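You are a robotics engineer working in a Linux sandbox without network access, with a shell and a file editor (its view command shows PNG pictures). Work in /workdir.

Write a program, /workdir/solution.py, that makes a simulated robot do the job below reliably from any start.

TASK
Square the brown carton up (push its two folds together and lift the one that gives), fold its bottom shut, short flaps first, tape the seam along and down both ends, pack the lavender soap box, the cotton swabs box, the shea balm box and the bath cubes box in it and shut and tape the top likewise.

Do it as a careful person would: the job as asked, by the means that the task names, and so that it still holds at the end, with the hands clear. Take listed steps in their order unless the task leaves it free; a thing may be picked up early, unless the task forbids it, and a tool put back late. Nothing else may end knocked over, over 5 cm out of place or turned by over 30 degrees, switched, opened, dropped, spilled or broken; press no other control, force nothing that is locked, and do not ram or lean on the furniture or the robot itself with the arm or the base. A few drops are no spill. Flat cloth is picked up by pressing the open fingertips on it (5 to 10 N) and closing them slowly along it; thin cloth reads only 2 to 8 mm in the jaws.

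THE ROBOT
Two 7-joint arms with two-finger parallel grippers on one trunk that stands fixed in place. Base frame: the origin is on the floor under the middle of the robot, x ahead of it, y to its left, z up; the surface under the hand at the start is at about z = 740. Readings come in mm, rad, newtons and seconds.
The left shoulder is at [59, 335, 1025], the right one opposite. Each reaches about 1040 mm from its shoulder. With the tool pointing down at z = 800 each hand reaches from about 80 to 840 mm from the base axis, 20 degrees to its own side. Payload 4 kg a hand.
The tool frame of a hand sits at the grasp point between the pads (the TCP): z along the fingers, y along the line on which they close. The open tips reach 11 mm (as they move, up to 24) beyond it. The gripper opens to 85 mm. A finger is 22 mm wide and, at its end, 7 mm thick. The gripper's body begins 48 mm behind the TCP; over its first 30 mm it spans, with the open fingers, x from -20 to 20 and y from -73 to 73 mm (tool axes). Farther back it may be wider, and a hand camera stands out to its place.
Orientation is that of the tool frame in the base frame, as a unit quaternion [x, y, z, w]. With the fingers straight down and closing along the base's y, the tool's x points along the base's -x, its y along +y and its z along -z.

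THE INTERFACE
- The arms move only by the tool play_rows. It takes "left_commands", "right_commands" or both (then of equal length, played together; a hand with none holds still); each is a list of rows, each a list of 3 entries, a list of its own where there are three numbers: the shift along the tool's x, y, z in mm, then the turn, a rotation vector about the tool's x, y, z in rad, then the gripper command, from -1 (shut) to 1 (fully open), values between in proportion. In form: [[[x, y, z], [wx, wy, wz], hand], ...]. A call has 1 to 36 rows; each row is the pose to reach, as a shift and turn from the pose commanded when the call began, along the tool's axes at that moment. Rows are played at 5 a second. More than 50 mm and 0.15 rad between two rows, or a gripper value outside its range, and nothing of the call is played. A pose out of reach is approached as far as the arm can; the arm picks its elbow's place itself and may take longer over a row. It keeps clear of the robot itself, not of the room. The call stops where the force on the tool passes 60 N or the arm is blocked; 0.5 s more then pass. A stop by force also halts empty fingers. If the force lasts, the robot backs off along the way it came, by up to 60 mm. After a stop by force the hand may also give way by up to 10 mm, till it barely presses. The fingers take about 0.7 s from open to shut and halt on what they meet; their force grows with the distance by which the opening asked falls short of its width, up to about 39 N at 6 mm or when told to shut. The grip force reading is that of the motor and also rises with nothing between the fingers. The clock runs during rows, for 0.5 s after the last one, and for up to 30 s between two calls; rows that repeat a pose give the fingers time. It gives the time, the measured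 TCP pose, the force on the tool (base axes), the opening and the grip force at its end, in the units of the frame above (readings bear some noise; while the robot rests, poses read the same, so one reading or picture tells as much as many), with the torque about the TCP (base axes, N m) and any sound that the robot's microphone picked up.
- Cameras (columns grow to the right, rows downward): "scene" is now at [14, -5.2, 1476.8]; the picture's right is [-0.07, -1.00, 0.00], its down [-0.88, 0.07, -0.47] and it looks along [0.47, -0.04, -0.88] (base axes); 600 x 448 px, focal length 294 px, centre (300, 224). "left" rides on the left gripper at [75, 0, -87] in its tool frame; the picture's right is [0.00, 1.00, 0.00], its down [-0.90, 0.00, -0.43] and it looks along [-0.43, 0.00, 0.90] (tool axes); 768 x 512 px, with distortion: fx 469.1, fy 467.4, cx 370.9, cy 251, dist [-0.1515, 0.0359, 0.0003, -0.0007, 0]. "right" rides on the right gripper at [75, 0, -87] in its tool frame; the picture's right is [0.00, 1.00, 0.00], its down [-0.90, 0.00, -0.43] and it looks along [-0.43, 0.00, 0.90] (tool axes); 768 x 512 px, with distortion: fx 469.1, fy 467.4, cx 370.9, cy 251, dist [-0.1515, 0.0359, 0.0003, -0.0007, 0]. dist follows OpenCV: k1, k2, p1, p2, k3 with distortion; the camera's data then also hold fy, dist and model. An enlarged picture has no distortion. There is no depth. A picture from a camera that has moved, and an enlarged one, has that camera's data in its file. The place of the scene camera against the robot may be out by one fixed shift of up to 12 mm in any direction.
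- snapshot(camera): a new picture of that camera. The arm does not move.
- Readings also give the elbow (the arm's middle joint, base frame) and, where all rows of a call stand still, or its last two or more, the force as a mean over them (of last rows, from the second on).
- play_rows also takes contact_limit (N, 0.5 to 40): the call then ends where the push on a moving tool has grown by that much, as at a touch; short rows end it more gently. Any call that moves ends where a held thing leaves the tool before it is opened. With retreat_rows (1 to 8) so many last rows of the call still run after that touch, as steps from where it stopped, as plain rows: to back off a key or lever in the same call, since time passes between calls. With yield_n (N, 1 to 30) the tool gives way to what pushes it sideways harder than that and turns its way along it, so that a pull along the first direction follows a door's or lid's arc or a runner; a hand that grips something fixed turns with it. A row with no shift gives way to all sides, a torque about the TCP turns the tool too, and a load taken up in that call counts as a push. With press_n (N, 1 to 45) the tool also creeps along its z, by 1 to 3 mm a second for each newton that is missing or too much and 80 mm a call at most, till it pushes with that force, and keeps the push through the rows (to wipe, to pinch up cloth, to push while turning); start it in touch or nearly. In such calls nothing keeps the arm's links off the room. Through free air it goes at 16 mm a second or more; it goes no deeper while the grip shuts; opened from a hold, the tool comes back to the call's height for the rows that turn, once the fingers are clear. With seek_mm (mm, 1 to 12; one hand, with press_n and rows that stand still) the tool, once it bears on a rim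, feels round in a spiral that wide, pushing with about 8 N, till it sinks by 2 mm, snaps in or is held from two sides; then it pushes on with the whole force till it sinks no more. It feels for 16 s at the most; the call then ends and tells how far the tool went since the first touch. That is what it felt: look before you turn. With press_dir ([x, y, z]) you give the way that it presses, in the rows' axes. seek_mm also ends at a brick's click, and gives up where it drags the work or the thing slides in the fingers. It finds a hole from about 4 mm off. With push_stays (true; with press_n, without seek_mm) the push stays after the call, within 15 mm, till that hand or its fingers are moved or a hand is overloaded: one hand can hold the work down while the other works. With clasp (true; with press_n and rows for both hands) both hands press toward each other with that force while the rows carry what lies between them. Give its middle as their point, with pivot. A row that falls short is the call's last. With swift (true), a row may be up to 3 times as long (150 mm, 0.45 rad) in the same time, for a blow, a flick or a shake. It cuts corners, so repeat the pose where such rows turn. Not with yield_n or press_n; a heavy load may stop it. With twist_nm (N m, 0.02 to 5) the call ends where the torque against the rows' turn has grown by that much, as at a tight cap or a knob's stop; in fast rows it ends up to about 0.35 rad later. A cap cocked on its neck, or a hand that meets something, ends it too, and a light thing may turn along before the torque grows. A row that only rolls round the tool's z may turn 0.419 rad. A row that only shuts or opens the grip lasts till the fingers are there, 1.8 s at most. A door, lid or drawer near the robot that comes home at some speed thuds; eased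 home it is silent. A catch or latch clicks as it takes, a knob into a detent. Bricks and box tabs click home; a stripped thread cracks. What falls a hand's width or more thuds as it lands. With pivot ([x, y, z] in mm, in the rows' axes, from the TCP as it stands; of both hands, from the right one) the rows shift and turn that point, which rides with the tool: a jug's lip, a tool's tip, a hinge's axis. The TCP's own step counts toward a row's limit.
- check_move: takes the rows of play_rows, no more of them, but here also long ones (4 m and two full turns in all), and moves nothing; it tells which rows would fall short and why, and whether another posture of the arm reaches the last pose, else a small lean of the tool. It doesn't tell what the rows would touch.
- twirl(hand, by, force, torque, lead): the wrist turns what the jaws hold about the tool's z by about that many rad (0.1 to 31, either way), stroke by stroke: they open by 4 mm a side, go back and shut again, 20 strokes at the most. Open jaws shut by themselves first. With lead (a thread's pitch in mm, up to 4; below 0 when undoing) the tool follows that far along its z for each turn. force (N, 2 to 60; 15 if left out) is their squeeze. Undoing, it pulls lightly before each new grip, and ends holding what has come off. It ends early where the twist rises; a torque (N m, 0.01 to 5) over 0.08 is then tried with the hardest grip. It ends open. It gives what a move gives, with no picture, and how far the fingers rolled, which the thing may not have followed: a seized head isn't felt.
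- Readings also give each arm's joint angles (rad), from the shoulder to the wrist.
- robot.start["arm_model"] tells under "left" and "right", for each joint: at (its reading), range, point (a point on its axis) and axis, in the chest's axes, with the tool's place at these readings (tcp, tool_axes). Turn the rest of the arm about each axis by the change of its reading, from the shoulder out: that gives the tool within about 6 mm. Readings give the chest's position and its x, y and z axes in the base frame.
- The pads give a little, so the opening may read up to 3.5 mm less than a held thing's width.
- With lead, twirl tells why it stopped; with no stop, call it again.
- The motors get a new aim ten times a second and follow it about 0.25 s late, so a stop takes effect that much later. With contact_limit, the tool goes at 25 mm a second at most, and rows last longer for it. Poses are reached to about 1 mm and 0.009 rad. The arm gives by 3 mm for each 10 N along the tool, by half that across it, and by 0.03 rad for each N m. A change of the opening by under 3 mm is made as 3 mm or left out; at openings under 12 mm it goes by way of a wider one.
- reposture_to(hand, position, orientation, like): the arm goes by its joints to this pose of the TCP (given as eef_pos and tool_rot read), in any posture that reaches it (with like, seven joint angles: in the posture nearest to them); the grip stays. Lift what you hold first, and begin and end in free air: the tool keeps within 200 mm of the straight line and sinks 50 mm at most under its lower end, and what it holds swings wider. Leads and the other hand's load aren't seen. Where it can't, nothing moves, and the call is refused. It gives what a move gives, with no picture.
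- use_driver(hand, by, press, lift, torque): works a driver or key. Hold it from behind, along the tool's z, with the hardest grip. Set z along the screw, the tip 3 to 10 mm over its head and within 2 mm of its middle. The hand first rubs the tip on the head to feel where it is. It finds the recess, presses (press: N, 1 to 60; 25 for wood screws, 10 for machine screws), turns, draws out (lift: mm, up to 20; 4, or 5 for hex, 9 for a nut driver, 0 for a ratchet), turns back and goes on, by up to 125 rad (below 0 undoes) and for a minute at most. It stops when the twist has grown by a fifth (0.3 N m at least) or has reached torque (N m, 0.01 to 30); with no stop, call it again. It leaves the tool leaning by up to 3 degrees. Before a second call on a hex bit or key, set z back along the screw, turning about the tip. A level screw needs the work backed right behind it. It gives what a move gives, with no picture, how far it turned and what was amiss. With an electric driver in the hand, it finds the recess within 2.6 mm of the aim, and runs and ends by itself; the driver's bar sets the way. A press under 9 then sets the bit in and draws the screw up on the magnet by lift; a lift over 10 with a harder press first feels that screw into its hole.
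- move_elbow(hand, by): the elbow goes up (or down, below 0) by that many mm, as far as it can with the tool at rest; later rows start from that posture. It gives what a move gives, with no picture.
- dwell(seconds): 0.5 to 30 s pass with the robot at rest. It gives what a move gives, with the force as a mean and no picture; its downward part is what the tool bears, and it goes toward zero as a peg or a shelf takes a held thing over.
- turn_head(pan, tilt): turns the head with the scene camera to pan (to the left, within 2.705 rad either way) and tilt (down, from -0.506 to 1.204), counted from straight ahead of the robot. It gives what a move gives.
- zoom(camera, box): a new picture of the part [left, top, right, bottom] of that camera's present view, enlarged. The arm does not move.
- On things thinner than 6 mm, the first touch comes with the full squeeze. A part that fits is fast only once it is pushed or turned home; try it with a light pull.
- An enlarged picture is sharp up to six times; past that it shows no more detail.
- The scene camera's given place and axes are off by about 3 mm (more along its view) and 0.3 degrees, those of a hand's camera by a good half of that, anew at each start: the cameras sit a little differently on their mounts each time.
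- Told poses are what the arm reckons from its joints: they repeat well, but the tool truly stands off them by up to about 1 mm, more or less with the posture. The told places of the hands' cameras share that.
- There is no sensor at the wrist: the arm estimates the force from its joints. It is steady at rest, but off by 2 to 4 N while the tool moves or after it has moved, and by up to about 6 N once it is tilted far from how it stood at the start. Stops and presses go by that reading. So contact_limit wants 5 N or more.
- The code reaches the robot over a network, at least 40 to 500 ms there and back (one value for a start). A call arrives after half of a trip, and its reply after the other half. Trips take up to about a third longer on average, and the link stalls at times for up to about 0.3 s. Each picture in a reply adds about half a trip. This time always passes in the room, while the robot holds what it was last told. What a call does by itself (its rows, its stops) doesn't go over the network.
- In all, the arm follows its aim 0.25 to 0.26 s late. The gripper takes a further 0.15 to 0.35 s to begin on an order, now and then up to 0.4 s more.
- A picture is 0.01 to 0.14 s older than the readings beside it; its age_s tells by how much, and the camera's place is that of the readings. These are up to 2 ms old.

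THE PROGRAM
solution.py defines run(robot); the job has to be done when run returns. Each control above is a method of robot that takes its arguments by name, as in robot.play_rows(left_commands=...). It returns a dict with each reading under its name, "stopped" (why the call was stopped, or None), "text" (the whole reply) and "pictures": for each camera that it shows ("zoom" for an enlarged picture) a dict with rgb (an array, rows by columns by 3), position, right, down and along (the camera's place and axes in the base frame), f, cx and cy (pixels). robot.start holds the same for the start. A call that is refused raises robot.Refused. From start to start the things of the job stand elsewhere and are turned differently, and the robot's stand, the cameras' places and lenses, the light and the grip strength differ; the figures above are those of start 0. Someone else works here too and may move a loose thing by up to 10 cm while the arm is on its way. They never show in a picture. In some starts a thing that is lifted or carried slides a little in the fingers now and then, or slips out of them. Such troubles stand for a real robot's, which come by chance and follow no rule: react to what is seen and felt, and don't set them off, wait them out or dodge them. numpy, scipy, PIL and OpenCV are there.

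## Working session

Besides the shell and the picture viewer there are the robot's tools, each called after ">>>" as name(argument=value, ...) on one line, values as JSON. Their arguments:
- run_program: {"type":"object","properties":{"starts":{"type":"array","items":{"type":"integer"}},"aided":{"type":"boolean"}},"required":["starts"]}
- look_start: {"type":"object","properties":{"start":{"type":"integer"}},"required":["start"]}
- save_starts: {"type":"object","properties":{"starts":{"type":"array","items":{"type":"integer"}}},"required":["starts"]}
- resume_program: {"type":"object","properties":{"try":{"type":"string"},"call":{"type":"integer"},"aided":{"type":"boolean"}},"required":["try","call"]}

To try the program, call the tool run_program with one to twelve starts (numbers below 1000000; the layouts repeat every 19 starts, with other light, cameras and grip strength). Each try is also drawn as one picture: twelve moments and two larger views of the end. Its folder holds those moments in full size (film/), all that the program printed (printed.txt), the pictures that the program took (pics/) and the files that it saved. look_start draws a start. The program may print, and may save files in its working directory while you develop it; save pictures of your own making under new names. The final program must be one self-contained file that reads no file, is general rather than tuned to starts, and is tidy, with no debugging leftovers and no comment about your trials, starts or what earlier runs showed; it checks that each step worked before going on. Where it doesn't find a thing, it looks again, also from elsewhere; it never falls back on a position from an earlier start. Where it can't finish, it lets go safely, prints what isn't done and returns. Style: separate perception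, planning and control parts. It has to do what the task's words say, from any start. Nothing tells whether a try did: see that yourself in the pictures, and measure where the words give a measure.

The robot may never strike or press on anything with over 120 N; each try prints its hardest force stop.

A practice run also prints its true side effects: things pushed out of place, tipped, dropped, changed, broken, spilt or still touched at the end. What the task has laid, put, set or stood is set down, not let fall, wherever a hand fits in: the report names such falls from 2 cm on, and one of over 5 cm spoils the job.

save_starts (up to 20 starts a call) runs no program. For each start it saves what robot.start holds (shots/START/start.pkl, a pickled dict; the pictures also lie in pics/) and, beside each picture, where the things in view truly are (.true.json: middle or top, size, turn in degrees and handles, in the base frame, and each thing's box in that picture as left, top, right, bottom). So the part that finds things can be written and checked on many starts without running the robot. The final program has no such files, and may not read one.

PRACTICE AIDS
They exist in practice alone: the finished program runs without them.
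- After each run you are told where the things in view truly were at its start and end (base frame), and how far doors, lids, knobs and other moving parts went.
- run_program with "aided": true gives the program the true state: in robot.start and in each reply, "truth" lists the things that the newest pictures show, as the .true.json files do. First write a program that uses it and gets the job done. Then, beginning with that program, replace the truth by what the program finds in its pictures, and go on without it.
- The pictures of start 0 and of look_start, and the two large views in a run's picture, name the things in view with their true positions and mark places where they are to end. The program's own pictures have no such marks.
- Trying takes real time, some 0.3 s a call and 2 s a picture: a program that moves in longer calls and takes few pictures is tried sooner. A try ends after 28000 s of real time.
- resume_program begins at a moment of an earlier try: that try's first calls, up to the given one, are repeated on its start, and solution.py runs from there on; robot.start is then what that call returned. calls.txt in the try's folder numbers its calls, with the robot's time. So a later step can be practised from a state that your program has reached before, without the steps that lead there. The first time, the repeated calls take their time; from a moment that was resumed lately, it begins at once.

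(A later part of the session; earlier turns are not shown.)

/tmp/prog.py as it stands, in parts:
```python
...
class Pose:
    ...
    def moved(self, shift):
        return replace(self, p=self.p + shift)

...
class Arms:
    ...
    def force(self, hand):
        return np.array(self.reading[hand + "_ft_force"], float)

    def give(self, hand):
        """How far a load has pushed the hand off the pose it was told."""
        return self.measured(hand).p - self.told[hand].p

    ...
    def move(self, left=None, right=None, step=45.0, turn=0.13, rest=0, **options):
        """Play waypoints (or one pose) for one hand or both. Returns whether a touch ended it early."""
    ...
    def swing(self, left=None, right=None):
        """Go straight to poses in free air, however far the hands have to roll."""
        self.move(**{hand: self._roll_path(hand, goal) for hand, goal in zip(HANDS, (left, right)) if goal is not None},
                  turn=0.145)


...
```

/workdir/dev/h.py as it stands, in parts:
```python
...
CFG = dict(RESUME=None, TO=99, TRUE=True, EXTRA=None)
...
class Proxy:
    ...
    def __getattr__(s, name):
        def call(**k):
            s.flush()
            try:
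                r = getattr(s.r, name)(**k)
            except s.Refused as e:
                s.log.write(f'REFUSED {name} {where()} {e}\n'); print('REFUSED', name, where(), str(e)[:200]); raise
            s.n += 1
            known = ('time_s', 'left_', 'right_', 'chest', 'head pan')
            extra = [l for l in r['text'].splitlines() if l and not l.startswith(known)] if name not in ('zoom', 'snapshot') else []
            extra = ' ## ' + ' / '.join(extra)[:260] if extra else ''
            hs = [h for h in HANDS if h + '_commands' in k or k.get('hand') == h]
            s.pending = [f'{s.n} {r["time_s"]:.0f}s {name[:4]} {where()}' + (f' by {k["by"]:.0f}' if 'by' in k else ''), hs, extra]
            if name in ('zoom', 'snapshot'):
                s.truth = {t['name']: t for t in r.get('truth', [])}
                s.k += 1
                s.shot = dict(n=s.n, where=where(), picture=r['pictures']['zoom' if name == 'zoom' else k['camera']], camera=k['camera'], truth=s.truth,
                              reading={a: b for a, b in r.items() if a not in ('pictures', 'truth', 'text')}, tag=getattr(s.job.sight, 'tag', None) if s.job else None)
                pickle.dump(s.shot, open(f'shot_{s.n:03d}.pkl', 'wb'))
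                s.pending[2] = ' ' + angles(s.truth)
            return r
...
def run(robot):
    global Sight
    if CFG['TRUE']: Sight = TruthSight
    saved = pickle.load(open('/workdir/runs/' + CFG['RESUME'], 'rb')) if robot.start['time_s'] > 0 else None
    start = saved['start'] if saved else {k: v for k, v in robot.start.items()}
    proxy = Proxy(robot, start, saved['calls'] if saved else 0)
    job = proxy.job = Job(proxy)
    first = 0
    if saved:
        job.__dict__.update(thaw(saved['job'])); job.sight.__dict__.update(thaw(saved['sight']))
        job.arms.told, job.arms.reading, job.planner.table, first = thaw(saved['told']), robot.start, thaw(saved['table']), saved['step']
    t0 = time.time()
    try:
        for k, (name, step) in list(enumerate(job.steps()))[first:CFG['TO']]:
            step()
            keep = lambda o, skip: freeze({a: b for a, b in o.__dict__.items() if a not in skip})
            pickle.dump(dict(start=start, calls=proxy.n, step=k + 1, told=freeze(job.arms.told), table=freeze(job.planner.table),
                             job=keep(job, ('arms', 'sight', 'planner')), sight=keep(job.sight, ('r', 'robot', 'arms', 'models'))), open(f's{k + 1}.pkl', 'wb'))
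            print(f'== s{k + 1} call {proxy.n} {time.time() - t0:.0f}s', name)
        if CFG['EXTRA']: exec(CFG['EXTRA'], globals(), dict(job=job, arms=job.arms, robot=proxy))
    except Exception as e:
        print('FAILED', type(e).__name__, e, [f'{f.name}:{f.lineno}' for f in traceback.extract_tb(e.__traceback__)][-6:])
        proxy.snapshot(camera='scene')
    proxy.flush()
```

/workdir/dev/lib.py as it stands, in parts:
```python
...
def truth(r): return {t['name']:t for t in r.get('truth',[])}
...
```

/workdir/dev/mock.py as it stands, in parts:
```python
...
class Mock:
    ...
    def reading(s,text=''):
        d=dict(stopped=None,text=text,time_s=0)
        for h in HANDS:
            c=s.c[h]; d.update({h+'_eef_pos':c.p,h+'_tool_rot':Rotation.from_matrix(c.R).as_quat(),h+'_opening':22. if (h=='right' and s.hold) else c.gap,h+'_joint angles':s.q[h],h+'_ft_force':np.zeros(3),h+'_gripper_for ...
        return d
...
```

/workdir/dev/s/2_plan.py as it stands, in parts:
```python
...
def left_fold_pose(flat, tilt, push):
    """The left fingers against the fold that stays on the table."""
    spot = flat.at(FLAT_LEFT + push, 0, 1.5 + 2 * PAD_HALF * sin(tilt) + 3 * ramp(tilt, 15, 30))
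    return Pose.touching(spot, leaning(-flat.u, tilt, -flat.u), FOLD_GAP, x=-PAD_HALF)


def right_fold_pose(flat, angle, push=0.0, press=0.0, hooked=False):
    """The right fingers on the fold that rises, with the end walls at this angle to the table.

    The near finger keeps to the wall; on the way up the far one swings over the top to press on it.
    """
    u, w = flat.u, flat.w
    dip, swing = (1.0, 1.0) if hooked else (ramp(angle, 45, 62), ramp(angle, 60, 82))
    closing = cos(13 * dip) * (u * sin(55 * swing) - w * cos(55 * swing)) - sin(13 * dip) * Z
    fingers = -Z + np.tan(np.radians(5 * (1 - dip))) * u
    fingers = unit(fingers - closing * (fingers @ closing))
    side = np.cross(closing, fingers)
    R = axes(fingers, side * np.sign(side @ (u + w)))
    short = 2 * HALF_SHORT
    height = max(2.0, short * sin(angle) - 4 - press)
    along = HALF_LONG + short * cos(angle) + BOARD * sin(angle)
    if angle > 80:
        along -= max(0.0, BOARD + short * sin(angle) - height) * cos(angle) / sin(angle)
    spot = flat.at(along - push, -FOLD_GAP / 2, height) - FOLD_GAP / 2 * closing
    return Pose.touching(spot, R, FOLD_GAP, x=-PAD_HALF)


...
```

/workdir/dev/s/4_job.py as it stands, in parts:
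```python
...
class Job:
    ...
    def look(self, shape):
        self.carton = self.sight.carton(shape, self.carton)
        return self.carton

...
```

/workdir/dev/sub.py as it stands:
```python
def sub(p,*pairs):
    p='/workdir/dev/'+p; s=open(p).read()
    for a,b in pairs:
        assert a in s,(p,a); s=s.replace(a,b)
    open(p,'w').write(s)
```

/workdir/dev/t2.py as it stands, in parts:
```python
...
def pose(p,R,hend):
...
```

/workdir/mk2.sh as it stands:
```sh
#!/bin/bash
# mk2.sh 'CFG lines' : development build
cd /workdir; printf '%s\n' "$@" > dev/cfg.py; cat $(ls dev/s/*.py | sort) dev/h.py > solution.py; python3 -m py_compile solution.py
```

>>> run_program(starts=[3], aided=true)

```text
start 3: the program crashed; ended at 26 s after 7 calls; force stops 0; side effects: none; picture: runs/041_start3/film.png
truly, at the start (base frame, mm): brown carton middle [440.0, -125.0, 742.0], turned -90.0 degrees; lavender soap box middle [481.0, 181.0, 761.0], turned 29.0 degrees; brown carton inside top [395.0, -125.0, 818.0], turned -90.0 degrees; cotton swabs box middle [495.0, 339.0, 764.0], turned 29.0 degrees; shea balm box middle [559.0, 226.0, 764.0], turned 29.0 degrees; bath cubes box middle [417.0, 295.0, 762.0], turned 29.0 degrees; grey goods tray middle [488.0, 260.0, 746.0], turned 29.0 degrees; brown carton left wall middle [440.0, -90.0, 748.0], turned to 2.0 degrees (shut 90.0, open 0.0); brown carton left bottom flap middle [355.0, -90.0, 748.0], turned to 0.0 degrees (shut 90.0, open 0.0); brown carton left top flap middle [525.0, -90.0, 748.0], turned to 0.0 degrees (shut 90.0, open 0.0); brown carton front bottom flap middle [351.0, -125.0, 742.0], turned to 0.0 degrees (shut 90.0, open 0.0); brown carton front top flap middle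 [529.0, -125.0, 742.0], turned to 0.0 degrees (shut 90.0, open 0.0); brown carton back wall middle [440.0, -275.0, 751.0], turned to 178.0 degrees (shut 90.0, open 0.0); brown carton back bottom flap middle [351.0, -275.0, 751.0], turned to 0.0 degrees (shut 90.0, open 0.0); brown carton back top flap middle [529.0, -275.0, 751.0], turned to 0.0 degrees (shut 90.0, open 0.0); carton leaflet middle [770.0, -180.0, 873.0], turned -90.0 degrees
truly, at the end (base frame, mm): lavender soap box middle [481.0, 181.0, 761.0], turned 29.0 degrees; brown carton inside top [395.0, -125.0, 818.0], turned -90.0 degrees; cotton swabs box middle [495.0, 339.0, 764.0], turned 29.0 degrees; shea balm box middle [559.0, 226.0, 764.0], turned 29.0 degrees; bath cubes box middle [417.0, 295.0, 762.0], turned 29.0 degrees; red tape gun middle [460.0, -519.0, 769.0], turned 0.0 degrees; grey goods tray middle [488.0, 260.0, 746.0], turned 29.0 degrees; brown carton right wall middle [440.0, -310.0, 744.0], turned to 2.0 degrees (shut 90.0, open 0.0); brown carton right bottom flap middle [355.0, -310.0, 744.0], turned to -0.0 degrees (shut 90.0, open 0.0); brown carton right top flap middle [525.0, -310.0, 744.0], turned to -0.0 degrees (shut 90.0, open 0.0); brown carton back wall middle [440.0, -275.0, 751.0], turned to 178.0 degrees (shut 90.0, open 0.0); brown carton back bottom flap middle [351.0, -275.0, 751.0], turned to 0.0 degrees (shut 90.0, open 0.0); brown carton back top flap middle [529.0, -275.0, 751.0], turned to 0.0 degrees (shut 90.0, open 0.0); brown carton left wall middle [440.0, -90.0, 748.0], turned to 2.0 degrees (shut 90.0, open 0.0); brown carton left bottom flap middle [355.0, -90.0, 748.0], turned to 0.0 degrees (shut 90.0, open 0.0); brown carton left top flap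 middle [525.0, -90.0, 748.0], turned to 0.0 degrees (shut 90.0, open 0.0)
truly, parts that move: brown carton left wall turns from 90 (shut) to 0 (open) degrees: 2 at the start, 2 to 2 on the way, 2 at the end; brown carton left bottom flap turns from 90 (shut) to 0 (open) degrees: 0 at the start, 0 to 0 on the way, 0 at the end; brown carton left top flap turns from 90 (shut) to 0 (open) degrees: 0 at the start, 0 to 0 on the way, 0 at the end; brown carton front bottom flap turns from 90 (shut) to 0 (open) degrees: 0 at the start, 0 to 0 on the way, 0 at the end; brown carton front top flap turns from 90 (shut) to 0 (open) degrees: 0 at the start, 0 to 0 on the way, 0 at the end; brown carton back wall turns from 90 (shut) to 0 (open) degrees: 178 at the start, 178 to 178 on the way, 178 at the end; brown carton back bottom flap turns from 90 (shut) to 0 (open) degrees: 0 at the start, 0 to 0 on the way, 0 at the end; brown carton back top flap turns from 90 (shut) to 0 (open) degrees: 0 at the start, 0 to 0 on the way, 0 at the end
FAILED KeyError 'time_s' ['run:1272', 'survey:866', 'survey:1213', 'call:1173']
Traceback (most recent call last):
  File "solution.py", line 1272, in run
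    step()
    ~~~~^^
  File "solution.py", line 866, in survey
    self.planner.table, self.carton, self.gun = self.sight.survey()
                                                ~~~~~~~~~~~~~~~~~^^
  File "solution.py", line 1213, in survey
    s.scene = s.r.snapshot(camera='scene')['pictures']['scene']
              ~~~~~~~~~~~~^^^^^^^^^^^^^^^^
  File "solution.py", line 1173, in call
    s.pending = [f'{s.n} {r["time_s"]:.0f}s {name[:4]} {where()}' + (f' by {k["by"]:.0f}' if 'by' in k else ''), hs, extra]
                          ~^^^^^^^^^^
KeyError: 'time_s'

During handling of the above exception, another exception occurred:

Traceback (most recent call last):
  File "solution.py", line 1280, in run
    proxy.snapshot(camera='scene')
    ~~~~~~~~~~~~~~^^^^^^^^^^^^^^^^
  File "solution.py", line 1173, in call
    s.pending = [f'{s.n} {r["time_s"]:.0f}s {name[:4]} {where()}' + (f' by {k["by"]:.0f}' if 'by' in k else ''), hs, extra]
                          ~^^^^^^^^^^
KeyError: 'time_s'
```

```bash
cd /workdir; python3 - <<'E'
exec(open('/workdir/dev/sub.py').read())
sub('h.py',('{r["time_s"]:.0f}s','{r.get("time_s", 0):.0f}s'),("reading={a: b for a, b in r.items() if","reading={a: b for a, b in s.job.arms.reading.items() if"))
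E
./mk2.sh TO=7
```

```text
(no output)
```

>>> run_program(starts=[3], aided=true)

```text
start 3: the program ran to its end; ended at 74 s after 28 calls; force stops 0; side effects: care carton right is still touched; care carton left is still touched; picture: runs/042_start3/film.png
truly, at the start (base frame, mm): brown carton middle [440.0, -125.0, 742.0], turned -90.0 degrees; lavender soap box middle [481.0, 181.0, 761.0], turned 29.0 degrees; brown carton inside top [395.0, -125.0, 818.0], turned -90.0 degrees; cotton swabs box middle [495.0, 339.0, 764.0], turned 29.0 degrees; shea balm box middle [559.0, 226.0, 764.0], turned 29.0 degrees; bath cubes box middle [417.0, 295.0, 762.0], turned 29.0 degrees; grey goods tray middle [488.0, 260.0, 746.0], turned 29.0 degrees; brown carton left wall middle [440.0, -90.0, 748.0], turned to 2.0 degrees (shut 90.0, open 0.0); brown carton left bottom flap middle [355.0, -90.0, 748.0], turned to 0.0 degrees (shut 90.0, open 0.0); brown carton left top flap middle [525.0, -90.0, 748.0], turned to 0.0 degrees (shut 90.0, open 0.0); brown carton front bottom flap middle [351.0, -125.0, 742.0], turned to 0.0 degrees (shut 90.0, open 0.0); brown carton front top flap middle [529.0, -125.0, 742.0], turned to 0.0 degrees (shut 90.0, open 0.0); brown carton back wall middle [440.0, -275.0, 751.0], turned to 178.0 degrees (shut 90.0, open 0.0); brown carton back bottom flap middle [351.0, -275.0, 751.0], turned to 0.0 degrees (shut 90.0, open 0.0); brown carton back top flap middle [529.0, -275.0, 751.0], turned to 0.0 degrees (shut 90.0, open 0.0); carton leaflet middle [770.0, -180.0, 873.0], turned -90.0 degrees
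truly, at the end (base frame, mm): brown carton middle [490.0, -94.0, 789.0], turned -90.0 degrees; lavender soap box middle [481.0, 181.0, 761.0], turned 29.0 degrees; brown carton inside top [444.0, -63.0, 858.0], turned -90.0 degrees; cotton swabs box middle [495.0, 339.0, 764.0], turned 29.0 degrees; shea balm box middle [559.0, 226.0, 764.0], turned 29.0 degrees; bath cubes box middle [417.0, 295.0, 762.0], turned 29.0 degrees; brown carton right wall middle [490.0, -262.0, 866.0], turned to 2.1 degrees (shut 90.0, open 0.0); brown carton left wall middle [490.0, -60.0, 780.0], turned to 2.1 degrees (shut 90.0, open 0.0); brown carton back wall middle [490.0, -227.0, 858.0], turned to 177.9 degrees (shut 90.0, open 0.0); brown carton right bottom flap middle [405.0, -263.0, 865.0], turned to -0.0 degrees (shut 90.0, open 0.0); brown carton right top flap middle [575.0, -262.0, 867.0], turned to -0.0 degrees (shut 90.0, open 0.0); brown carton left bottom flap middle [405.0, -60.0, 779.0], turned to 0.0 degrees (shut 90.0, open 0.0); brown carton left top flap middle [574.0, -59.0, 781.0], turned to 0.0 degrees (shut 90.0, open 0.0); brown carton back bottom flap middle [401.0, -228.0, 857.0], turned to 0.0 degrees (shut 90.0, open 0.0); brown carton back top flap middle [579.0, -227.0, 859.0], turned to 0.0 degrees (shut 90.0, open 0.0); brown carton front bottom flap middle [401.0, -95.0, 788.0], turned to 0.0 degrees (shut 90.0, open 0.0)
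truly, parts that move: brown carton left wall turns from 90 (shut) to 0 (open) degrees: 2 at the start, 2 to 2.1 on the way, 2.1 at the end; brown carton left bottom flap turns from 90 (shut) to 0 (open) degrees: 0 at the start, 0 to 0 on the way, 0 at the end; brown carton left top flap turns from 90 (shut) to 0 (open) degrees: 0 at the start, 0 to 0 on the way, 0 at the end; brown carton front bottom flap turns from 90 (shut) to 0 (open) degrees: 0 at the start, 0 to 0 on the way, 0 at the end; brown carton front top flap turns from 90 (shut) to 0 (open) degrees: 0 at the start, 0 to 0 on the way, 0 at the end; brown carton back wall turns from 90 (shut) to 0 (open) degrees: 178 at the start, 177.9 to 178 on the way, 177.9 at the end; brown carton back bottom flap turns from 90 (shut) to 0 (open) degrees: 0 at the start, 0 to 0 on the way, 0 at the end; brown carton back top flap turns from 90 (shut) to 0 (open) degrees: 0 at the start, 0 to 0 on the way, 0 at the end
== s1 call 8 28s look the table over
flat: off [0. 0.] 0.0 BBF=0 FBF=0 LBF=0 BTF=0 FTF=0 LTF=0 BW=178 LW=2
== s2 call 19 59s slide the flat carton clear
flat: off [-0.9 -6. ] -0.9 BBF=0 LBF=0 RBF=0 BTF=0 FTF=0 LTF=0 RTF=0 BW=178 LW=2 RW=2
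FAILED Trouble stopped in row 33 (right hand): the arm was blocked (hand on something outside); the commanded pose is now the measured one ['run:1272', 'square_up:911', 'open_tube:897', 'move:774']
```

```bash
cd /workdir; cat > lg.sh <<'E'
#!/bin/bash
# lg.sh from to [run]
cd /workdir; R=${3:-$(ls -d runs/* | sort | tail -1)}; awk -v a=${1:-0} -v b=${2:-9999} '($1+0>=a && $1+0<=b)' $R/log.txt | cut -c1-${W:-330}
E
chmod +x lg.sh; ./lg.sh
```

```text
1 3s move survey:862 by -71 |r 436,-148,1067 e 0.1,-0.2,-0.1 F 0,-1,-0 q -0.4,0.7,-1.5,1.5,0.7,1.6,2.0
2 6s play survey:862 |l 430,210,1035 e -0.2,-0.3,0.1 F 0,0,-1 q 1.3,0.5,1.4,1.7,-0.5,1.4,-2.9 |r 429,-520,1035 e -0.7,-0.3,-0.1 F 2,-1,-0 q -1.3,0.9,-1.8,1.5,0.9,1.8,2.7 ## left joints allow a turn about the tool's z of: [6.283, -0.698] / right joints allow a turn about the tool's z of: [6.283, -0.524]
3 14s repo survey:865 |l 430,210,1035 e -0.3,0.0,-0.2 F -1,-0,1 q -0.4,0.3,-1.0,1.6,0.3,1.3,-0.6
4 22s repo survey:865 |r 430,-520,1035 e 0.0,0.5,-0.2 F 0,-0,0 q -1.1,0.4,-1.0,1.5,0.4,1.4,0.1
5 24s turn survey:866
6 0s snap survey:866 BBF=0 LBF=0 BTF=0 LTF=0 BW=178 LW=2 F[440.0, -125.0, 742.0] y-90.0 t0
7 0s zoom survey:866 BBF=0 LBF=0 BTF=0 LTF=0 BW=178 LW=2 F[440.0, -125.0, 742.0] y-90.0 t0
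8 0s zoom survey:866 BBF=0 LBF=0 BTF=0 LTF=0 BW=178 LW=2 F[440.0, -125.0, 742.0] y-90.0 t0
9 30s play slide_flat:873 |l 440,-56,949 e -0.1,-0.7,-0.3 F -1,1,-2 q 0.3,0.9,-1.1,1.3,0.8,1.4,0.2 |r 440,-345,949 e -0.2,-0.1,0.1 F 1,-2,1 q -0.5,0.3,-0.6,1.8,0.2,1.0,-1.8 ## left joints allow a turn about the tool's z of: [2.967, -4.538] / right joints allow a turn about the tool's z of: [1.396, -5.76]
10 0s zoom look:855<slide_flat:874 BBF=0 FBF=0 LBF=0 BTF=0 FTF=0 LTF=0 BW=178 LW=2 F[440.0, -125.0, 742.0] y-90.0 t0
11 0s snap look:855<slide_flat:874 BBF=0 FBF=0 LBF=0 RBF=0 BTF=0 LTF=0 RTF=0 BW=178 LW=2 RW=2 F[440.0, -125.0, 742.0] y-90.0 t0
12 0s snap look:855<slide_flat:874 BBF=0 FBF=0 LBF=0 RBF=0 BTF=0 LTF=0 RTF=0 BW=178 LW=2 RW=2 F[440.0, -125.0, 742.0] y-90.0 t0
13 34s play slide_flat:877 |l 440,-56,794 e -0.5,-0.6,-0.4 F -1,1,-1 q 0.3,1.1,-1.0,1.5,0.9,1.1,0.1 |r 440,-344,794 e 0.3,1.0,0.2 F -0,-1,0 q -0.3,0.6,-0.4,2.0,0.5,0.6,-2.0 ## left joints allow a turn about the tool's z of: [3.142, -4.538] / right joints allow a turn about the tool's z of: [2.618, -5.76]
14 36s play slide_flat:878 |l 440,-56,767 e 0.3,-0.6,3.9 F -1,2,7 q 0.3,1.1,-1.0,1.5,1.0,1.1,0.1 |r 440,-345,768 e -0.4,0.2,4.6 F -2,-1,13 op 69.5/6 q -0.3,0.7,-0.4,2.1,0.5,0.5,-2.0 ## left joints allow a turn about the tool's z of: [3.142, -4.538] / right joints allow a turn about the tool's z of: [2.618, -5.76]
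15 38s play slide_flat:879 |l 448,-58,768 e 0.0,0.0,0.0 F 0,-0,1 q 0.3,1.1,-1.0,1.4,1.0,1.1,0.1 |r 448,-346,769 e 0.0,0.0,0.0 F -0,-0,3 q -0.3,0.7,-0.4,2.0,0.5,0.5,-2.0 ## left joints allow a turn about the tool's z of: [3.142, -4.538] / right joints allow a turn about the tool's z of: [2.618, -5.76] / stopped in row 3 (right ha
16 41s play slide_flat:879 |l 488,-71,767 e -1.5,-0.8,4.3 F -5,3,9 op 69.2/4 q 0.3,1.2,-1.0,1.3,0.9,1.2,0.2 |r 488,-359,768 e -1.5,1.0,4.7 F -5,2,14 op 67.6/6 q -0.3,0.7,-0.4,1.9,0.5,0.6,-1.9 ## left joints allow a turn about the tool's z of: [2.967, -4.538] / right joints allow a turn about the tool's z of: [2.618, -5.585]
17 42s play slide_flat:880 |l 491,-70,788 e 0.0,0.0,0.0 F 1,2,-2 q 0.3,1.1,-1.0,1.3,0.9,1.2,0.3 |r 490,-360,788 e 0.0,0.0,0.0 F 0,-0,-2 q -0.3,0.7,-0.4,1.9,0.4,0.6,-1.9 ## left joints allow a turn about the tool's z of: [2.967, -4.538] / right joints allow a turn about the tool's z of: [2.618, -5.585] / stopped in row 2 (left ha
18 43s play slide_flat:880 |l 490,-70,789 e -0.1,0.4,-0.3 F 0,1,-1 q 0.3,1.1,-1.0,1.3,0.9,1.2,0.2 |r 490,-360,789 e 0.1,0.1,0.3 F 0,-1,-1 q -0.3,0.7,-0.4,1.9,0.4,0.6,-1.9 ## left joints allow a turn about the tool's z of: [2.967, -4.538] / right joints allow a turn about the tool's z of: [2.618, -5.585]
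19 44s play slide_flat:881 |l 490,-70,880 e 0.1,0.0,0.5 F -3,2,0 q 0.3,1.0,-1.0,1.2,0.8,1.4,0.3 |r 490,-360,879 e -0.3,0.4,0.3 F 0,-2,-0 q -0.4,0.5,-0.5,1.8,0.3,0.9,-1.8 ## left joints allow a turn about the tool's z of: [2.967, -4.363] / right joints allow a turn about the tool's z of: [2.618, -5.585]
20 0s zoom look:855<square_up:910 BBF=0 LBF=0 RBF=0 BTF=0 FTF=0 LTF=0 RTF=0 BW=178 LW=2 RW=2 F[484.0, -139.0, 742.0] y-91.0 t0
21 50s play open_tube:888<square_up:911 |l 485,-6,881 e -1.0,0.2,-0.4 F -1,-1,0 q 0.4,0.7,-0.4,1.4,0.2,1.0,-2.4 ## left joints allow a turn about the tool's z of: [6.109, -1.571]
22 52s move open_tube:890<square_up:911 by -40 |l 486,-6,881 e -0.4,0.5,-0.4 F -1,1,0 q 0.2,0.8,-0.9,1.4,0.6,1.1,-2.7
23 54s play open_tube:892<square_up:911 |l 485,-7,782 e -0.8,-0.4,0.3 F -1,-0,-1 q 0.2,1.0,-0.8,1.5,0.7,0.9,-2.8 |r 479,-418,782 e -0.3,0.3,0.5 F 0,-1,1 q -0.4,0.7,-0.3,1.9,0.5,0.6,-1.9 ## left joints allow a turn about the tool's z of: [6.109, -1.571] / right joints allow a turn about the tool's z of: [2.618, -5.585]
24 55s play open_tube:893<square_up:911 |l 486,-7,761 e -0.4,0.1,-0.1 F 1,1,-2 q 0.2,1.0,-0.8,1.5,0.8,0.9,-2.8 |r 479,-418,762 e -0.3,-0.2,-0.3 F -1,-1,1 q -0.3,0.7,-0.3,1.9,0.5,0.6,-1.9 ## left joints allow a turn about the tool's z of: [6.109, -1.571] / right joints allow a turn about the tool's z of: [2.618, -5.585]
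25 59s play open_tube:897<square_up:911 |l 488,-17,761 e 1.7,13.9,-0.3 F -1,22,5 q 0.3,1.0,-0.7,1.5,0.8,0.9,-2.8 |r 478,-407,773 e -1.7,-13.0,0.9 F -1,-22,0 q -0.3,0.7,-0.3,1.9,0.5,0.6,-2.0 ## left joints allow a turn about the tool's z of: [6.109, -1.571] / right joints allow a turn about the tool's z of: [2.618, -5.585]
26 66s play open_tube:897<square_up:911 |l 489,-0,760 e 2.6,16.1,-1.2 F -3,20,4 q 0.2,1.0,-0.8,1.5,0.8,0.9,-2.8 |r 478,-372,879 e -0.7,-15.5,4.1 F 0,-29,8 q -0.4,0.5,-0.4,1.9,0.4,0.8,-1.9 ## left joints allow a turn about the tool's z of: [6.109, -1.571] / right joints allow a turn about the tool's z of: [2.618, -5.76]
27 73s play open_tube:897<square_up:911 |l 488,22,759 e 0.0,0.0,0.0 F -1,3,-0 q -0.0,1.0,-0.8,1.7,0.8,0.6,-2.7 |r 481,-307,916 e 0.0,0.0,0.0 F 1,-3,0 q -0.6,0.5,-0.9,1.9,0.5,0.9,-1.1 ## left joints allow a turn about the tool's z of: [6.109, -1.92] / right joints allow a turn about the tool's z of: [3.491, -4.887] / stops so far
28 0s snap  BBF=0 FBF=0 LBF=0 RBF=0 BTF=0 LTF=0 RTF=0 BW=177 LW=2 RW=2 F[490.0, -94.0, 789.0] y-90.0 t24
```

View /workdir/runs/042_start3/film.png

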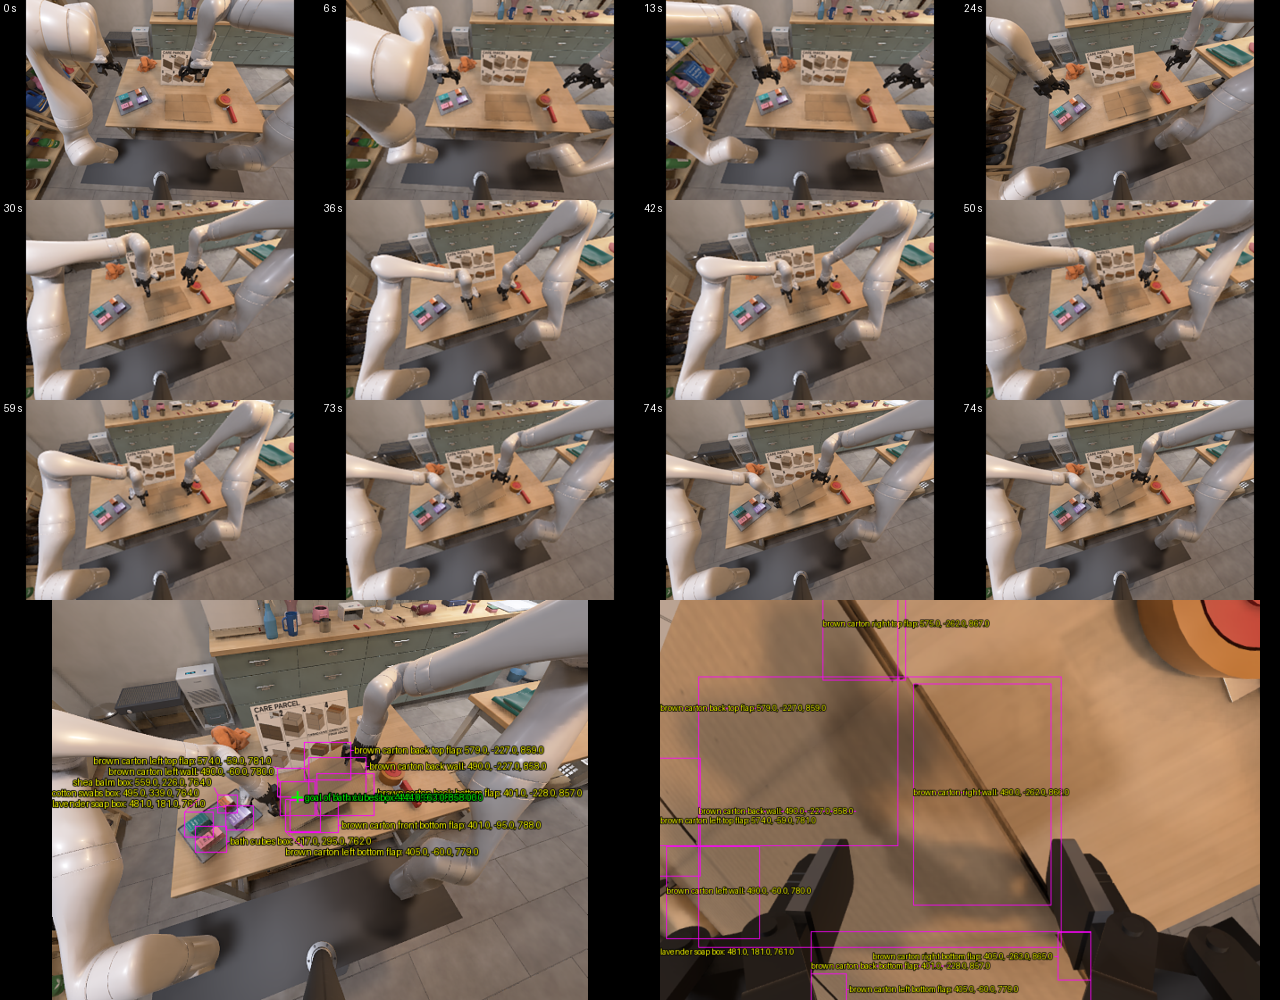

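```bash
cd /workdir; cat dev/sq.py dev/e12.py; for r in 027 026 025; do echo "== $r"; cut -c1-210 runs/${r}_*/printed.txt | head -24; done
```

```text
def sq_right(o,u,th,pre=0,press=0,g=0.6,k=None):
    t=np.radians(th); w=np.cross(Z,u); d=42.5*(g+1)
    k1=ramp(th,45,62) if k is None else k; k2=ramp(th,60,82) if k is None else k
    tilt=np.radians(13*k1); psi=np.radians(55*k2); lean=np.radians(5*(1-k1))
    y=np.cos(tilt)*(-w*np.cos(psi)+u*np.sin(psi))-np.sin(tilt)*Z
    z=-Z+np.tan(lean)*u; z=unit(z-y*(z@y))
    R=frame(z,x=u*np.cos(psi)+w*np.sin(psi)-y*((u*np.cos(psi)+w*np.sin(psi))@y))
    top=7+150*np.sin(t); z2=max(2,top-11-press)
    cu,cz=220+150*np.cos(t),3.5+150*np.sin(t)
    u2=cu+3.5*np.sin(t)-(max(0,cz-z2)/np.tan(t) if th>80 else 0)
    return o+(u2-pre)*u+z2*Z-d/2*w-d/2*y+11*R[:,0]-tip(g)*z,R,g
def sq_left(o,u,tau,pre=0,g=0.6):
    t=np.radians(tau); R=frame(np.sin(t)*u-np.cos(t)*Z,x=-u)
    return o+pre*u+(1.5+22*np.sin(t))*Z+11*R[:,0]-tip(g)*R[:,2],R,g
def run(robot):
    b=Bot(robot)
    u=-Y; w=X; o=A([483,-65,740.])
    ths=(88,92,96)
    b.go(left=[sq_left(o,u,t) for t in (26,30,30)],right=[sq_right(o,u,t) for t in ths],step=4,ang=.06,hold=2); b.st(96); angles(b)
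    b.go(right=sq_right(o,u,97,press=11),step=2,hold=2); b.st('press')
    b.go(left=[(b.p['left']-u*15+Z*10,),(b.p['left']-u*150+Z*200,)]); b.st('left off'); angles(b)
    th=135
    b.go(right=[sq_right(o,u,t,press=11-5*ramp(t,105,120)) for t in np.linspace(97,th,12)],step=8,hold=2); b.st(th); angles(b)
    b.go(right=[sq_right(o,u,t,press=6-10*ramp(t,110,90),k=1) for t in np.linspace(th,85,24)],step=8,hold=2); b.st('back'); angles(b)
    b.go(right=(b.p['right']+u*40+Z*15,),step=4); angles(b)
== 027
state restored 40.6_483.2_-283.8.pkl [  40.6  483.1 -283.7]
[96] 43.2 |l 483,-46,763 e -0.2,0.3,-0.6 F -0.5,1.4,-1.6 |r 475,-257,912 e 0.1,-0.3,0.4 F 0.2,-3.3,0.5
     BBF=0 FBF=0 LBF=0 RBF=0 BTF=0 FTF=0 LTF=0 RTF=0 BW=82 LW=97 RW=97 [[481.0, -177.0, 748.0], -92.0, 2]
[press] 45.7 |l 482,-45,762 e -0.5,0.7,-1.2 F -0.6,2.3,-3.7 |r 475,-254,905 e 0.9,0.7,5.0 F -0.8,-1.1,11.5 op 69.3 4.3
[left off] 48.5 |l 484,103,963 e 0.6,-1.0,-0.7 F -1.4,0.4,-1.0 |r 475,-255,904 e 0.9,0.3,3.4 F -0.4,-1.1,8.9
     BBF=0 FBF=0 LBF=0 RBF=0 BTF=0 FTF=0 LTF=0 RTF=0 BW=82 LW=97 RW=97 [[483.0, -177.0, 742.0], -91.0, 0]
[135] 53.8 |l 484,103,963 e 0.8,-0.9,-0.7 F -1.5,0.4,-0.9 |r 475,-178,863 e 0.7,-0.3,0.5 F 1.2,-1.3,2.1
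     BBF=0 FBF=0 LBF=0 RBF=0 BTF=0 FTF=0 RTF=0 BW=45 LW=134 RW=134 [[482.0, -176.0, 742.0], -91.0, 0]
[back] 59.9 |l 484,103,963 e 0.8,-1.0,-0.7 F -1.6,0.4,-0.9 |r 475,-284,915 e 0.7,-0.2,-0.5 F 0.4,-1.7,0.0
     BBF=0 FBF=0 LBF=0 RBF=0 BTF=0 FTF=0 LTF=0 RTF=0 BW=96 LW=83 RW=83 [[482.0, -173.0, 742.0], -91.0, 0]
     BBF=0 FBF=0 LBF=0 RBF=0 BTF=0 LTF=0 RTF=0 BW=98 LW=81 RW=81 [[482.0, -173.0, 742.0], -91.0, 0]
== 026
state restored 40.6_483.2_-283.8.pkl [  40.6  483.1 -283.7]
     BBF=0 FBF=0 LBF=0 RBF=0 BTF=0 FTF=0 LTF=0 BW=94 LW=85 [[481.0, -177.0, 746.0], -92.0, 2]
[rel] 115.2 |r 474,-436,902 e -0.2,-0.1,-0.3 F 0.5,0.0,0.8
     BBF=0 FBF=0 LBF=0 RBF=0 BTF=0 FTF=0 LTF=0 BW=141 LW=38 [[483.0, -173.0, 742.0], -91.0, 0]
== 025
state restored 40.6_483.2_-283.8.pkl [  40.7  483.1 -283.9]
[rel] 47.4 |r 474,-436,902 e -0.4,-0.1,0.1 F 1.8,-0.7,0.6
     BBF=0 FBF=0 LBF=0 RBF=0 BTF=0 FTF=0 LTF=0 BW=147 LW=32 [[483.0, -174.0, 742.0], -91.0, 0]
[85] 55.4 |r 475,-283,912 e 0.2,0.3,0.1 F 1.2,-2.4,1.0
     BBF=0 FBF=0 LBF=0 RBF=0 BTF=0 FTF=0 LTF=0 BW=150 LW=29 [[483.0, -173.0, 742.0], -91.0, 0]
[rel] 92.8 |r 474,-436,902 e -0.3,-0.1,0.1 F -0.1,-0.4,-0.3
     BBF=0 FBF=0 LBF=0 RBF=0 BTF=0 FTF=0 LTF=0 BW=150 LW=29 [[483.0, -173.0, 742.0], -91.0, 0]
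     BBF=0 FBF=0 LBF=0 RBF=0 BTF=0 FTF=0 LTF=0 BW=150 LW=29 [[483.0, -173.0, 742.0], -91.0, 0]
[85] 122.1 |r 475,-284,912 e 0.2,-0.0,0.0 F 2.3,-1.3,0.9
     BBF=0 FBF=0 LBF=0 RBF=0 BTF=0 FTF=0 LTF=0 BW=152 LW=27 [[483.0, -172.0, 742.0], -91.0, 0]
[rel] 190.3 |r 475,-436,902 e 0.2,-0.3,-0.3 F 1.5,-1.5,0.7
     BBF=0 FBF=0 LBF=0 RBF=0 BTF=0 FTF=0 LTF=0 BW=152 LW=27 [[483.0, -172.0, 742.0], -91.0, 0]
```

```bash
cd /workdir; for r in 017 018 019 020 021 022 023; do echo "== $r"; cut -c1-170 runs/${r}_*/printed.txt | head -9; done; grep -l "sq_right\|pre=" dev/e*.py; sed -n '/^def run/,$p' runs/022*/solution.py | cut -c1-220
```

```text
== 017
state restored 71.4_519.7_-266.0.pkl [  71.4  519.9 -266. ]
[look] 73.4 |l 605,66,882 e -0.5,0.8,0.2 F -0.7,-1.4,0.2 q -0.1,1.3,-0.1,0.9,2.1,-1.7,-0.9 |r 442,-266,990 e 0.7,-0.2,0.3 F 0.4,-1.3,-4.5 op 22.0 39.2 q -0.8,1.0,-0.4,1.8
[near] 78.7 |l 605,66,882 e -0.2,0.1,-0.0 F -0.7,-0.7,0.0 q -0.1,1.3,-0.1,0.9,2.1,-1.7,-0.9 |r 481,-111,953 e 0.2,-0.3,-0.7 F 0.2,-1.0,-4.7 op 22.0 39.1 q -0.6,1.1,-0.6,2
STOP stopped in row 5 (right hand): the force on the tool changed by as much as was asked
[touch] 80.3 |l 605,66,882 e -0.2,0.1,-0.0 F -1.1,-0.6,0.1 |r 480,-111,941 e 0.0,0.0,0.0 F 0.2,-0.5,-1.1 op 22.0 38.6
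[press] 82.7 |l 605,66,882 e -0.4,0.1,0.1 F -1.2,-0.7,0.1 |r 480,-110,940 e -0.3,0.9,5.0 F -0.3,-0.9,7.0 op 22.0 39.0
[moved] 86.8 |l 605,66,882 e -0.3,0.1,-0.0 F -1.1,-0.7,0.0 |r 426,-106,939 e 0.7,0.1,4.5 F 1.8,-0.4,4.2 op 22.0 38.5
[lift] 88.8 |l 605,66,882 e -0.2,0.1,-0.1 F -1.1,-0.8,0.0 |r 426,-106,955 e 0.7,-0.3,0.1 F 0.0,-0.8,-6.0 op 22.0 38.8
== 018
transit left 0.16 1000.0 [ 0.2  0.9 -1.   1.  -2.4 -1.5  0.6]
transit right 0.1 1000.0 [-0.6  0.5 -0.5  1.6  0.3  1.1 -1.7]
[] 25.7 |l 541,-11,960 e 0.3,-0.1,-0.2 F 0.3,-0.9,0.0 q 0.2,0.9,-1.0,1.0,-2.4,-1.5,0.6 |r 504,-429,960 e -0.5,-0.4,-0.1 F 0.5,-1.5,0.7 q -0.5,0.5,-0.5,1.6,0.2,1.1,-1.6
[push] 30.5 |l 542,-25,760 e 4.2,16.4,0.1 F -2.0,25.3,4.8 re2 |r 506,-414,761 e -1.2,-17.5,0.8 F 0.6,-27.2,0.2 re2
[lift] 41.2 |l 540,-23,759 e 0.4,1.8,-1.2 F -0.9,3.0,-2.2 |r 513,-339,890 e 0.7,-0.8,0.2 F 1.5,-3.4,0.8
     BBF=0 FBF=0 LBF=0 RBF=0 BTF=0 FTF=0 LTF=0 BW=118 LW=61 [[528.0, -145.0, 743.0], -95.0, 1]
     BBF=0 FBF=0 LBF=0 RBF=0 BTF=0 FTF=0 LTF=0 BW=161 LW=18 [[528.0, -147.0, 742.0], -95.0, 0]
[shift] 47.3 |l 536,-61,763 e 0.2,-0.5,0.3 F -0.2,0.6,-0.5 |r 506,-408,950 e 0.3,0.2,-0.1 F 0.3,0.2,0.9
     BBF=0 FBF=0 LBF=0 RBF=0 BTF=0 FTF=0 LTF=0 BW=163 LW=16 [[525.0, -185.0, 742.0], -95.0, 0]
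== 019
state restored 41.2_539.9_-339.1.pkl [  41.2  539.8 -339. ]
     BBF=0 FBF=0 LBF=0 RBF=0 BTF=0 FTF=0 LTF=0 BW=155 LW=24 [[528.0, -145.0, 742.0], -95.0, 0]
[shift] 49.1 |l 536,-58,763 e 0.2,-0.0,0.1 F -0.1,2.0,0.3 |r 500,-462,896 e 0.0,0.1,-0.1 F 1.8,-1.1,0.1
     BBF=0 FBF=0 LBF=0 RBF=0 BTF=0 FTF=0 LTF=0 BW=162 LW=17 [[525.0, -177.0, 742.0], -95.0, 0]
transit right 0.04 0.53 [-1.1  1.3 -0.6  1.4 -0.4  1.4  0.8]
[85] 60.5 |l 536,-58,764 e 0.0,0.3,0.8 F -1.0,1.2,1.2 q 0.1,1.2,-1.0,1.4,-2.3,-0.8,0.5 |r 514,-298,901 e -0.4,-0.1,-0.0 F 0.6,-1.1,-0.5 q -1.0,1.0,-1.2,1.7,0.3,0.9,-0.2
     BBF=0 FBF=0 LBF=0 RBF=0 BTF=0 FTF=0 LTF=0 BW=174 LW=5 [[525.0, -174.0, 742.0], -95.0, 0]
[press] 62.0 |l 536,-58,764 e 0.0,0.3,0.8 F -1.0,1.3,1.3 |r 514,-296,897 e -0.1,0.7,-0.2 F 0.6,-1.5,0.2
[left off] 64.0 |l 543,31,963 e -0.2,-0.2,0.3 F -0.6,-0.5,-2.3 |r 514,-296,897 e 0.0,0.7,-0.1 F 0.8,-1.7,0.1
== 020
transit left 0.93 1.86 [ 0.4  0.9 -0.8  0.9  0.6  1.5  0.7]
Traceback (most recent call last):
  File "solution.py", line 266, in run
    transit(b,'left',[(o+40*u+Z*200,RL),(o+40*u+Z*20,RL)]+L[::4]+[t[0] for t in tipw],g)
    ~~~~~~~^^^^^^^^^^^^^^^^^^^^^^^^^^^^^^^^^^^^^^^^^^^^^^^^^^^^^^^^^^^^^^^^^^^^^^^^^^^^^
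== 021
[] 3.2 |l 535,-76,941 e -0.1,-0.6,0.9 F 0.5,0.9,-1.3 q 0.6,0.9,-0.2,0.9,0.2,1.4,0.9 |r 510,-364,940 e -0.3,-0.3,-0.5 F 0.7,-1.3,0.7 q -0.4,0.5,-0.4,1.6,0.2,1.1,1.4
[press] 7.1 |l 536,-75,767 e 0.4,-0.0,4.1 F -1.0,2.0,7.4 |r 510,-364,767 e -0.0,0.5,4.0 F -3.3,-1.6,14.0 op 72.1 10.6
[slid] 9.7 |l 484,-104,767 e 3.5,0.9,4.1 F 3.5,1.6,5.0 |r 484,-393,767 e 3.7,1.6,4.2 F 4.4,1.3,8.5 op 69.3 3.5
STOP stopped in row 1 (right hand): the held thing left the tool
     BBF=0 FBF=0 LBF=0 BTF=0 FTF=0 LTF=0 BW=178 LW=2 [[483.0, -175.0, 742.0], -90.0, 0]
[45] 22.6 |l 485,-37,760 e 1.8,12.2,-4.1 F -0.4,16.2,-1.4 |r 485,-422,861 e 2.0,-13.8,3.6 F 1.2,-22.8,6.3 op 69.3 3.6
     BBF=0 FBF=0 LBF=0 BTF=0 FTF=0 LTF=0 BW=177 LW=2 [[484.0, -159.0, 775.0], -90.0, 16]
[90] 28.0 |l 484,-35,796 e 1.1,5.0,-2.0 F -2.2,9.9,-3.7 q -0.3,1.2,-1.0,1.9,0.2,0.2,1.3 |r 485,-317,846 e 2.0,-6.5,0.0 F 2.2,-12.1,1.5 q -1.0,1.0,-0.8,1.7,-0.1,0.9,2.0
     BBF=0 FBF=0 LBF=0 RBF=0 BTF=0 FTF=0 LTF=0 BW=141 LW=39 [[490.0, -162.0, 802.0], -86.0, 10]
== 022
state restored 10.6_479.9_-395.3.pkl [  10.6  479.9 -395.3]
[1] 16.5 |l 485,-55,760 e 2.4,18.9,-1.0 F -1.9,26.6,8.2 re2 |r 484,-445,763 e 0.6,-19.2,2.0 F 3.0,-29.5,-0.3 re2
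     BBF=0 FBF=0 LBF=0 BTF=0 FTF=0 LTF=0 BW=177 LW=2 [[486.0, -175.0, 742.0], -91.0, 0]
[5] 18.5 |l 485,-55,760 e 2.4,18.9,-0.6 F -1.9,26.0,7.4 re2 |r 484,-444,774 e 0.6,-18.1,1.9 F 3.0,-29.5,1.2 re2
     BBF=0 FBF=0 LBF=0 RBF=0 BTF=0 FTF=0 LTF=0 BW=173 LW=6 [[486.0, -175.0, 742.0], -91.0, 0]
[8] 21.0 |l 485,-54,760 e 2.2,18.9,-0.9 F -2.0,26.7,7.4 re2 |r 484,-441,793 e 0.7,-17.1,3.0 F 1.5,-26.7,4.5 re2
     BBF=0 FBF=0 LBF=0 RBF=0 BTF=0 FTF=0 LTF=0 BW=166 LW=14 [[486.0, -175.0, 742.0], -91.0, 0]
[10] 23.2 |l 485,-54,760 e 2.2,18.6,-1.0 F -2.0,26.8,7.5 re2 |r 484,-435,812 e 0.9,-15.6,4.4 F 1.8,-25.6,7.2 re2
     BBF=0 FBF=0 LBF=0 RBF=0 BTF=0 FTF=0 LTF=0 BW=158 LW=21 [[486.0, -175.0, 742.0], -91.0, 0]
== 023
state restored 10.6_479.9_-395.3.pkl [  10.6  479.9 -395.3]
[] 17.9 |l 483,-42,891 e 0.3,-0.3,-0.1 F 0.1,1.0,-1.4 q 1.0,0.8,0.5,1.3,-0.4,1.2,-2.0 |r 483,-406,890 e 0.0,-0.0,-0.3 F -0.2,-1.7,1.6 q -0.4,0.5,-0.1,1.8,-0.1,0.9,0.3
[22] 26.4 |l 485,-54,760 e 2.3,17.2,-0.9 F -3.6,26.8,6.9 re2 |r 486,-387,815 e 2.5,-19.4,3.7 F 2.6,-31.1,3.8 re2
     BBF=0 FBF=0 LBF=0 BTF=0 FTF=0 LTF=0 BW=178 LW=2 [[485.0, -173.0, 759.0], -90.0, 9]
[55] 32.4 |l 485,-36,759 e 1.9,17.1,-2.7 F -0.6,23.1,1.8 re2 |r 486,-352,884 e 3.3,-18.7,6.0 F 1.5,-30.1,9.4 re3
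     BBF=0 FBF=0 LBF=0 BTF=0 FTF=0 LTF=0 BW=178 LW=2 [[485.0, -151.0, 779.0], -90.0, 20]
STOP stopped in row 20 (right hand): the arm was blocked (hand on something outside)
[85] 37.1 |l 485,-27,760 e 0.0,0.0,0.0 F -0.9,-0.2,-0.7 |r 487,-336,908 e 0.0,0.0,0.0 F -0.7,-3.1,-0.5
     BBF=0 FBF=0 LBF=0 BTF=0 FTF=0 LTF=0 BW=178 LW=2 [[487.0, -143.0, 790.0], -90.0, 25]
dev/e10.py
dev/e11.py
dev/e12.py
dev/e13.py
dev/e16.py
dev/e18.py
dev/e7.py
def run(robot):
    b=Bot(robot); g=0.6; TAU=50; P0=35
    u=-Y; w=X; o=A([483,-65,740.])
    L,R=square_path(o,u,g)
    b.go(left=[(b.p['left']+Z*25,),(L[0][0]-30*u+Z*25,L[0][1]),(L[0][0]-30*u,)],right=[(b.p['right']+Z*25,),(R[0][0]+30*u+Z*25,R[0][1]),(R[0][0]+30*u,)],step=15)
    for i,j in ((0,1),(1,5),(5,8),(8,10),(10,13),(13,16),(16,20),(20,25)):
        b.go(left=L[i:j],right=R[i:j],step=4 if j<17 else 6,ang=0.06,hold=2); b.st(j); angles(b)
    c=o+110*u+Z*78.5
    l,r=clasp_pose(c,u,pitch(w,P0),112.5,TAU,g)
    b.go(left=l,right=r,step=6,ang=0.06,hold=2); b.st('pitched'); angles(b)
    l,r=clasp_pose(c,u,pitch(w,P0),106,TAU,g)
    b.go(left=l,right=r,step=3,hold=2); b.st('squeezed'); angles(b)
    b.mem.update(c=c,u=u)
    ws=[clasp_pose(c+Z*(126.5*np.sin(t)+78.5*np.cos(t)-78.5+15),u,pitch(w,P0-np.degrees(t)),106,TAU,g) for t in np.radians(np.arange(0,91,6))]
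    b.go(left=[x[0] for x in ws],right=[x[1] for x in ws],step=10,ang=0.06,hold=2); b.st('tipped'); angles(b)
    b.go(left=(b.p['left']-Z*15,),right=(b.p['right']-Z*15,),step=3,hold=2); b.st('down'); angles(b)
    b.go(left=(b.p['left']-u*60,),right=(b.p['right']+u*60,),step=3,hold=2); b.st('open'); angles(b)
```

```bash
cd /workdir; python3 - <<'E'
exec(open('/workdir/dev/sub.py').read())
sub('h.py',("not l.startswith(known)]","not l.startswith(known) and 'joints allow' not in l]"),
("""        if CFG['EXTRA']: exec(CFG['EXTRA'], globals(), dict(job=job, arms=job.arms, robot=proxy))""",
"""        if CFG['EXTRA']:
            globals().update(job=job, arms=job.arms, robot=proxy); exec(open('/workdir/dev/' + CFG['EXTRA']).read(), globals())"""))
sub('s/2_plan.py',("np.tan(np.radians(5 * (1 - dip)))","np.tan(np.radians(15 * (1 - dip)))"))
E
cat > dev/x1.py <<'E'
flat=job.look('flat')
start = left_fold_pose(flat, 4, -10), right_fold_pose(flat, 2, -10)
arms.swing(left=start[0].moved(120 * Z))
arms.move(*[[pose.moved(60 * Z), pose.moved(20 * Z)] for pose in start])
arms.move(*start, step=8)
for push in (6,9,12,15,18,22):
    A=(2,2,3,4,6,8)
    arms.move([left_fold_pose(flat,4,push) for a in A],[right_fold_pose(flat,a,push) for a in A],step=4,rest=2)
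    robot.snapshot(camera='scene'); lw=robot.truth['brown carton back wall']['now']
    print(push,lw,arms.give('left'),arms.give('right'),arms.force('left'),arms.force('right'))
    if lw<175: break
    arms.move([left_fold_pose(flat,4,push),start[0]],[right_fold_pose(flat,2,push),start[1]],step=4,rest=2)
E
./mk2.sh TO=2 'RESUME="042_start3/s2.pkl"' 'EXTRA="x1.py"'
```

```text
(no output)
```

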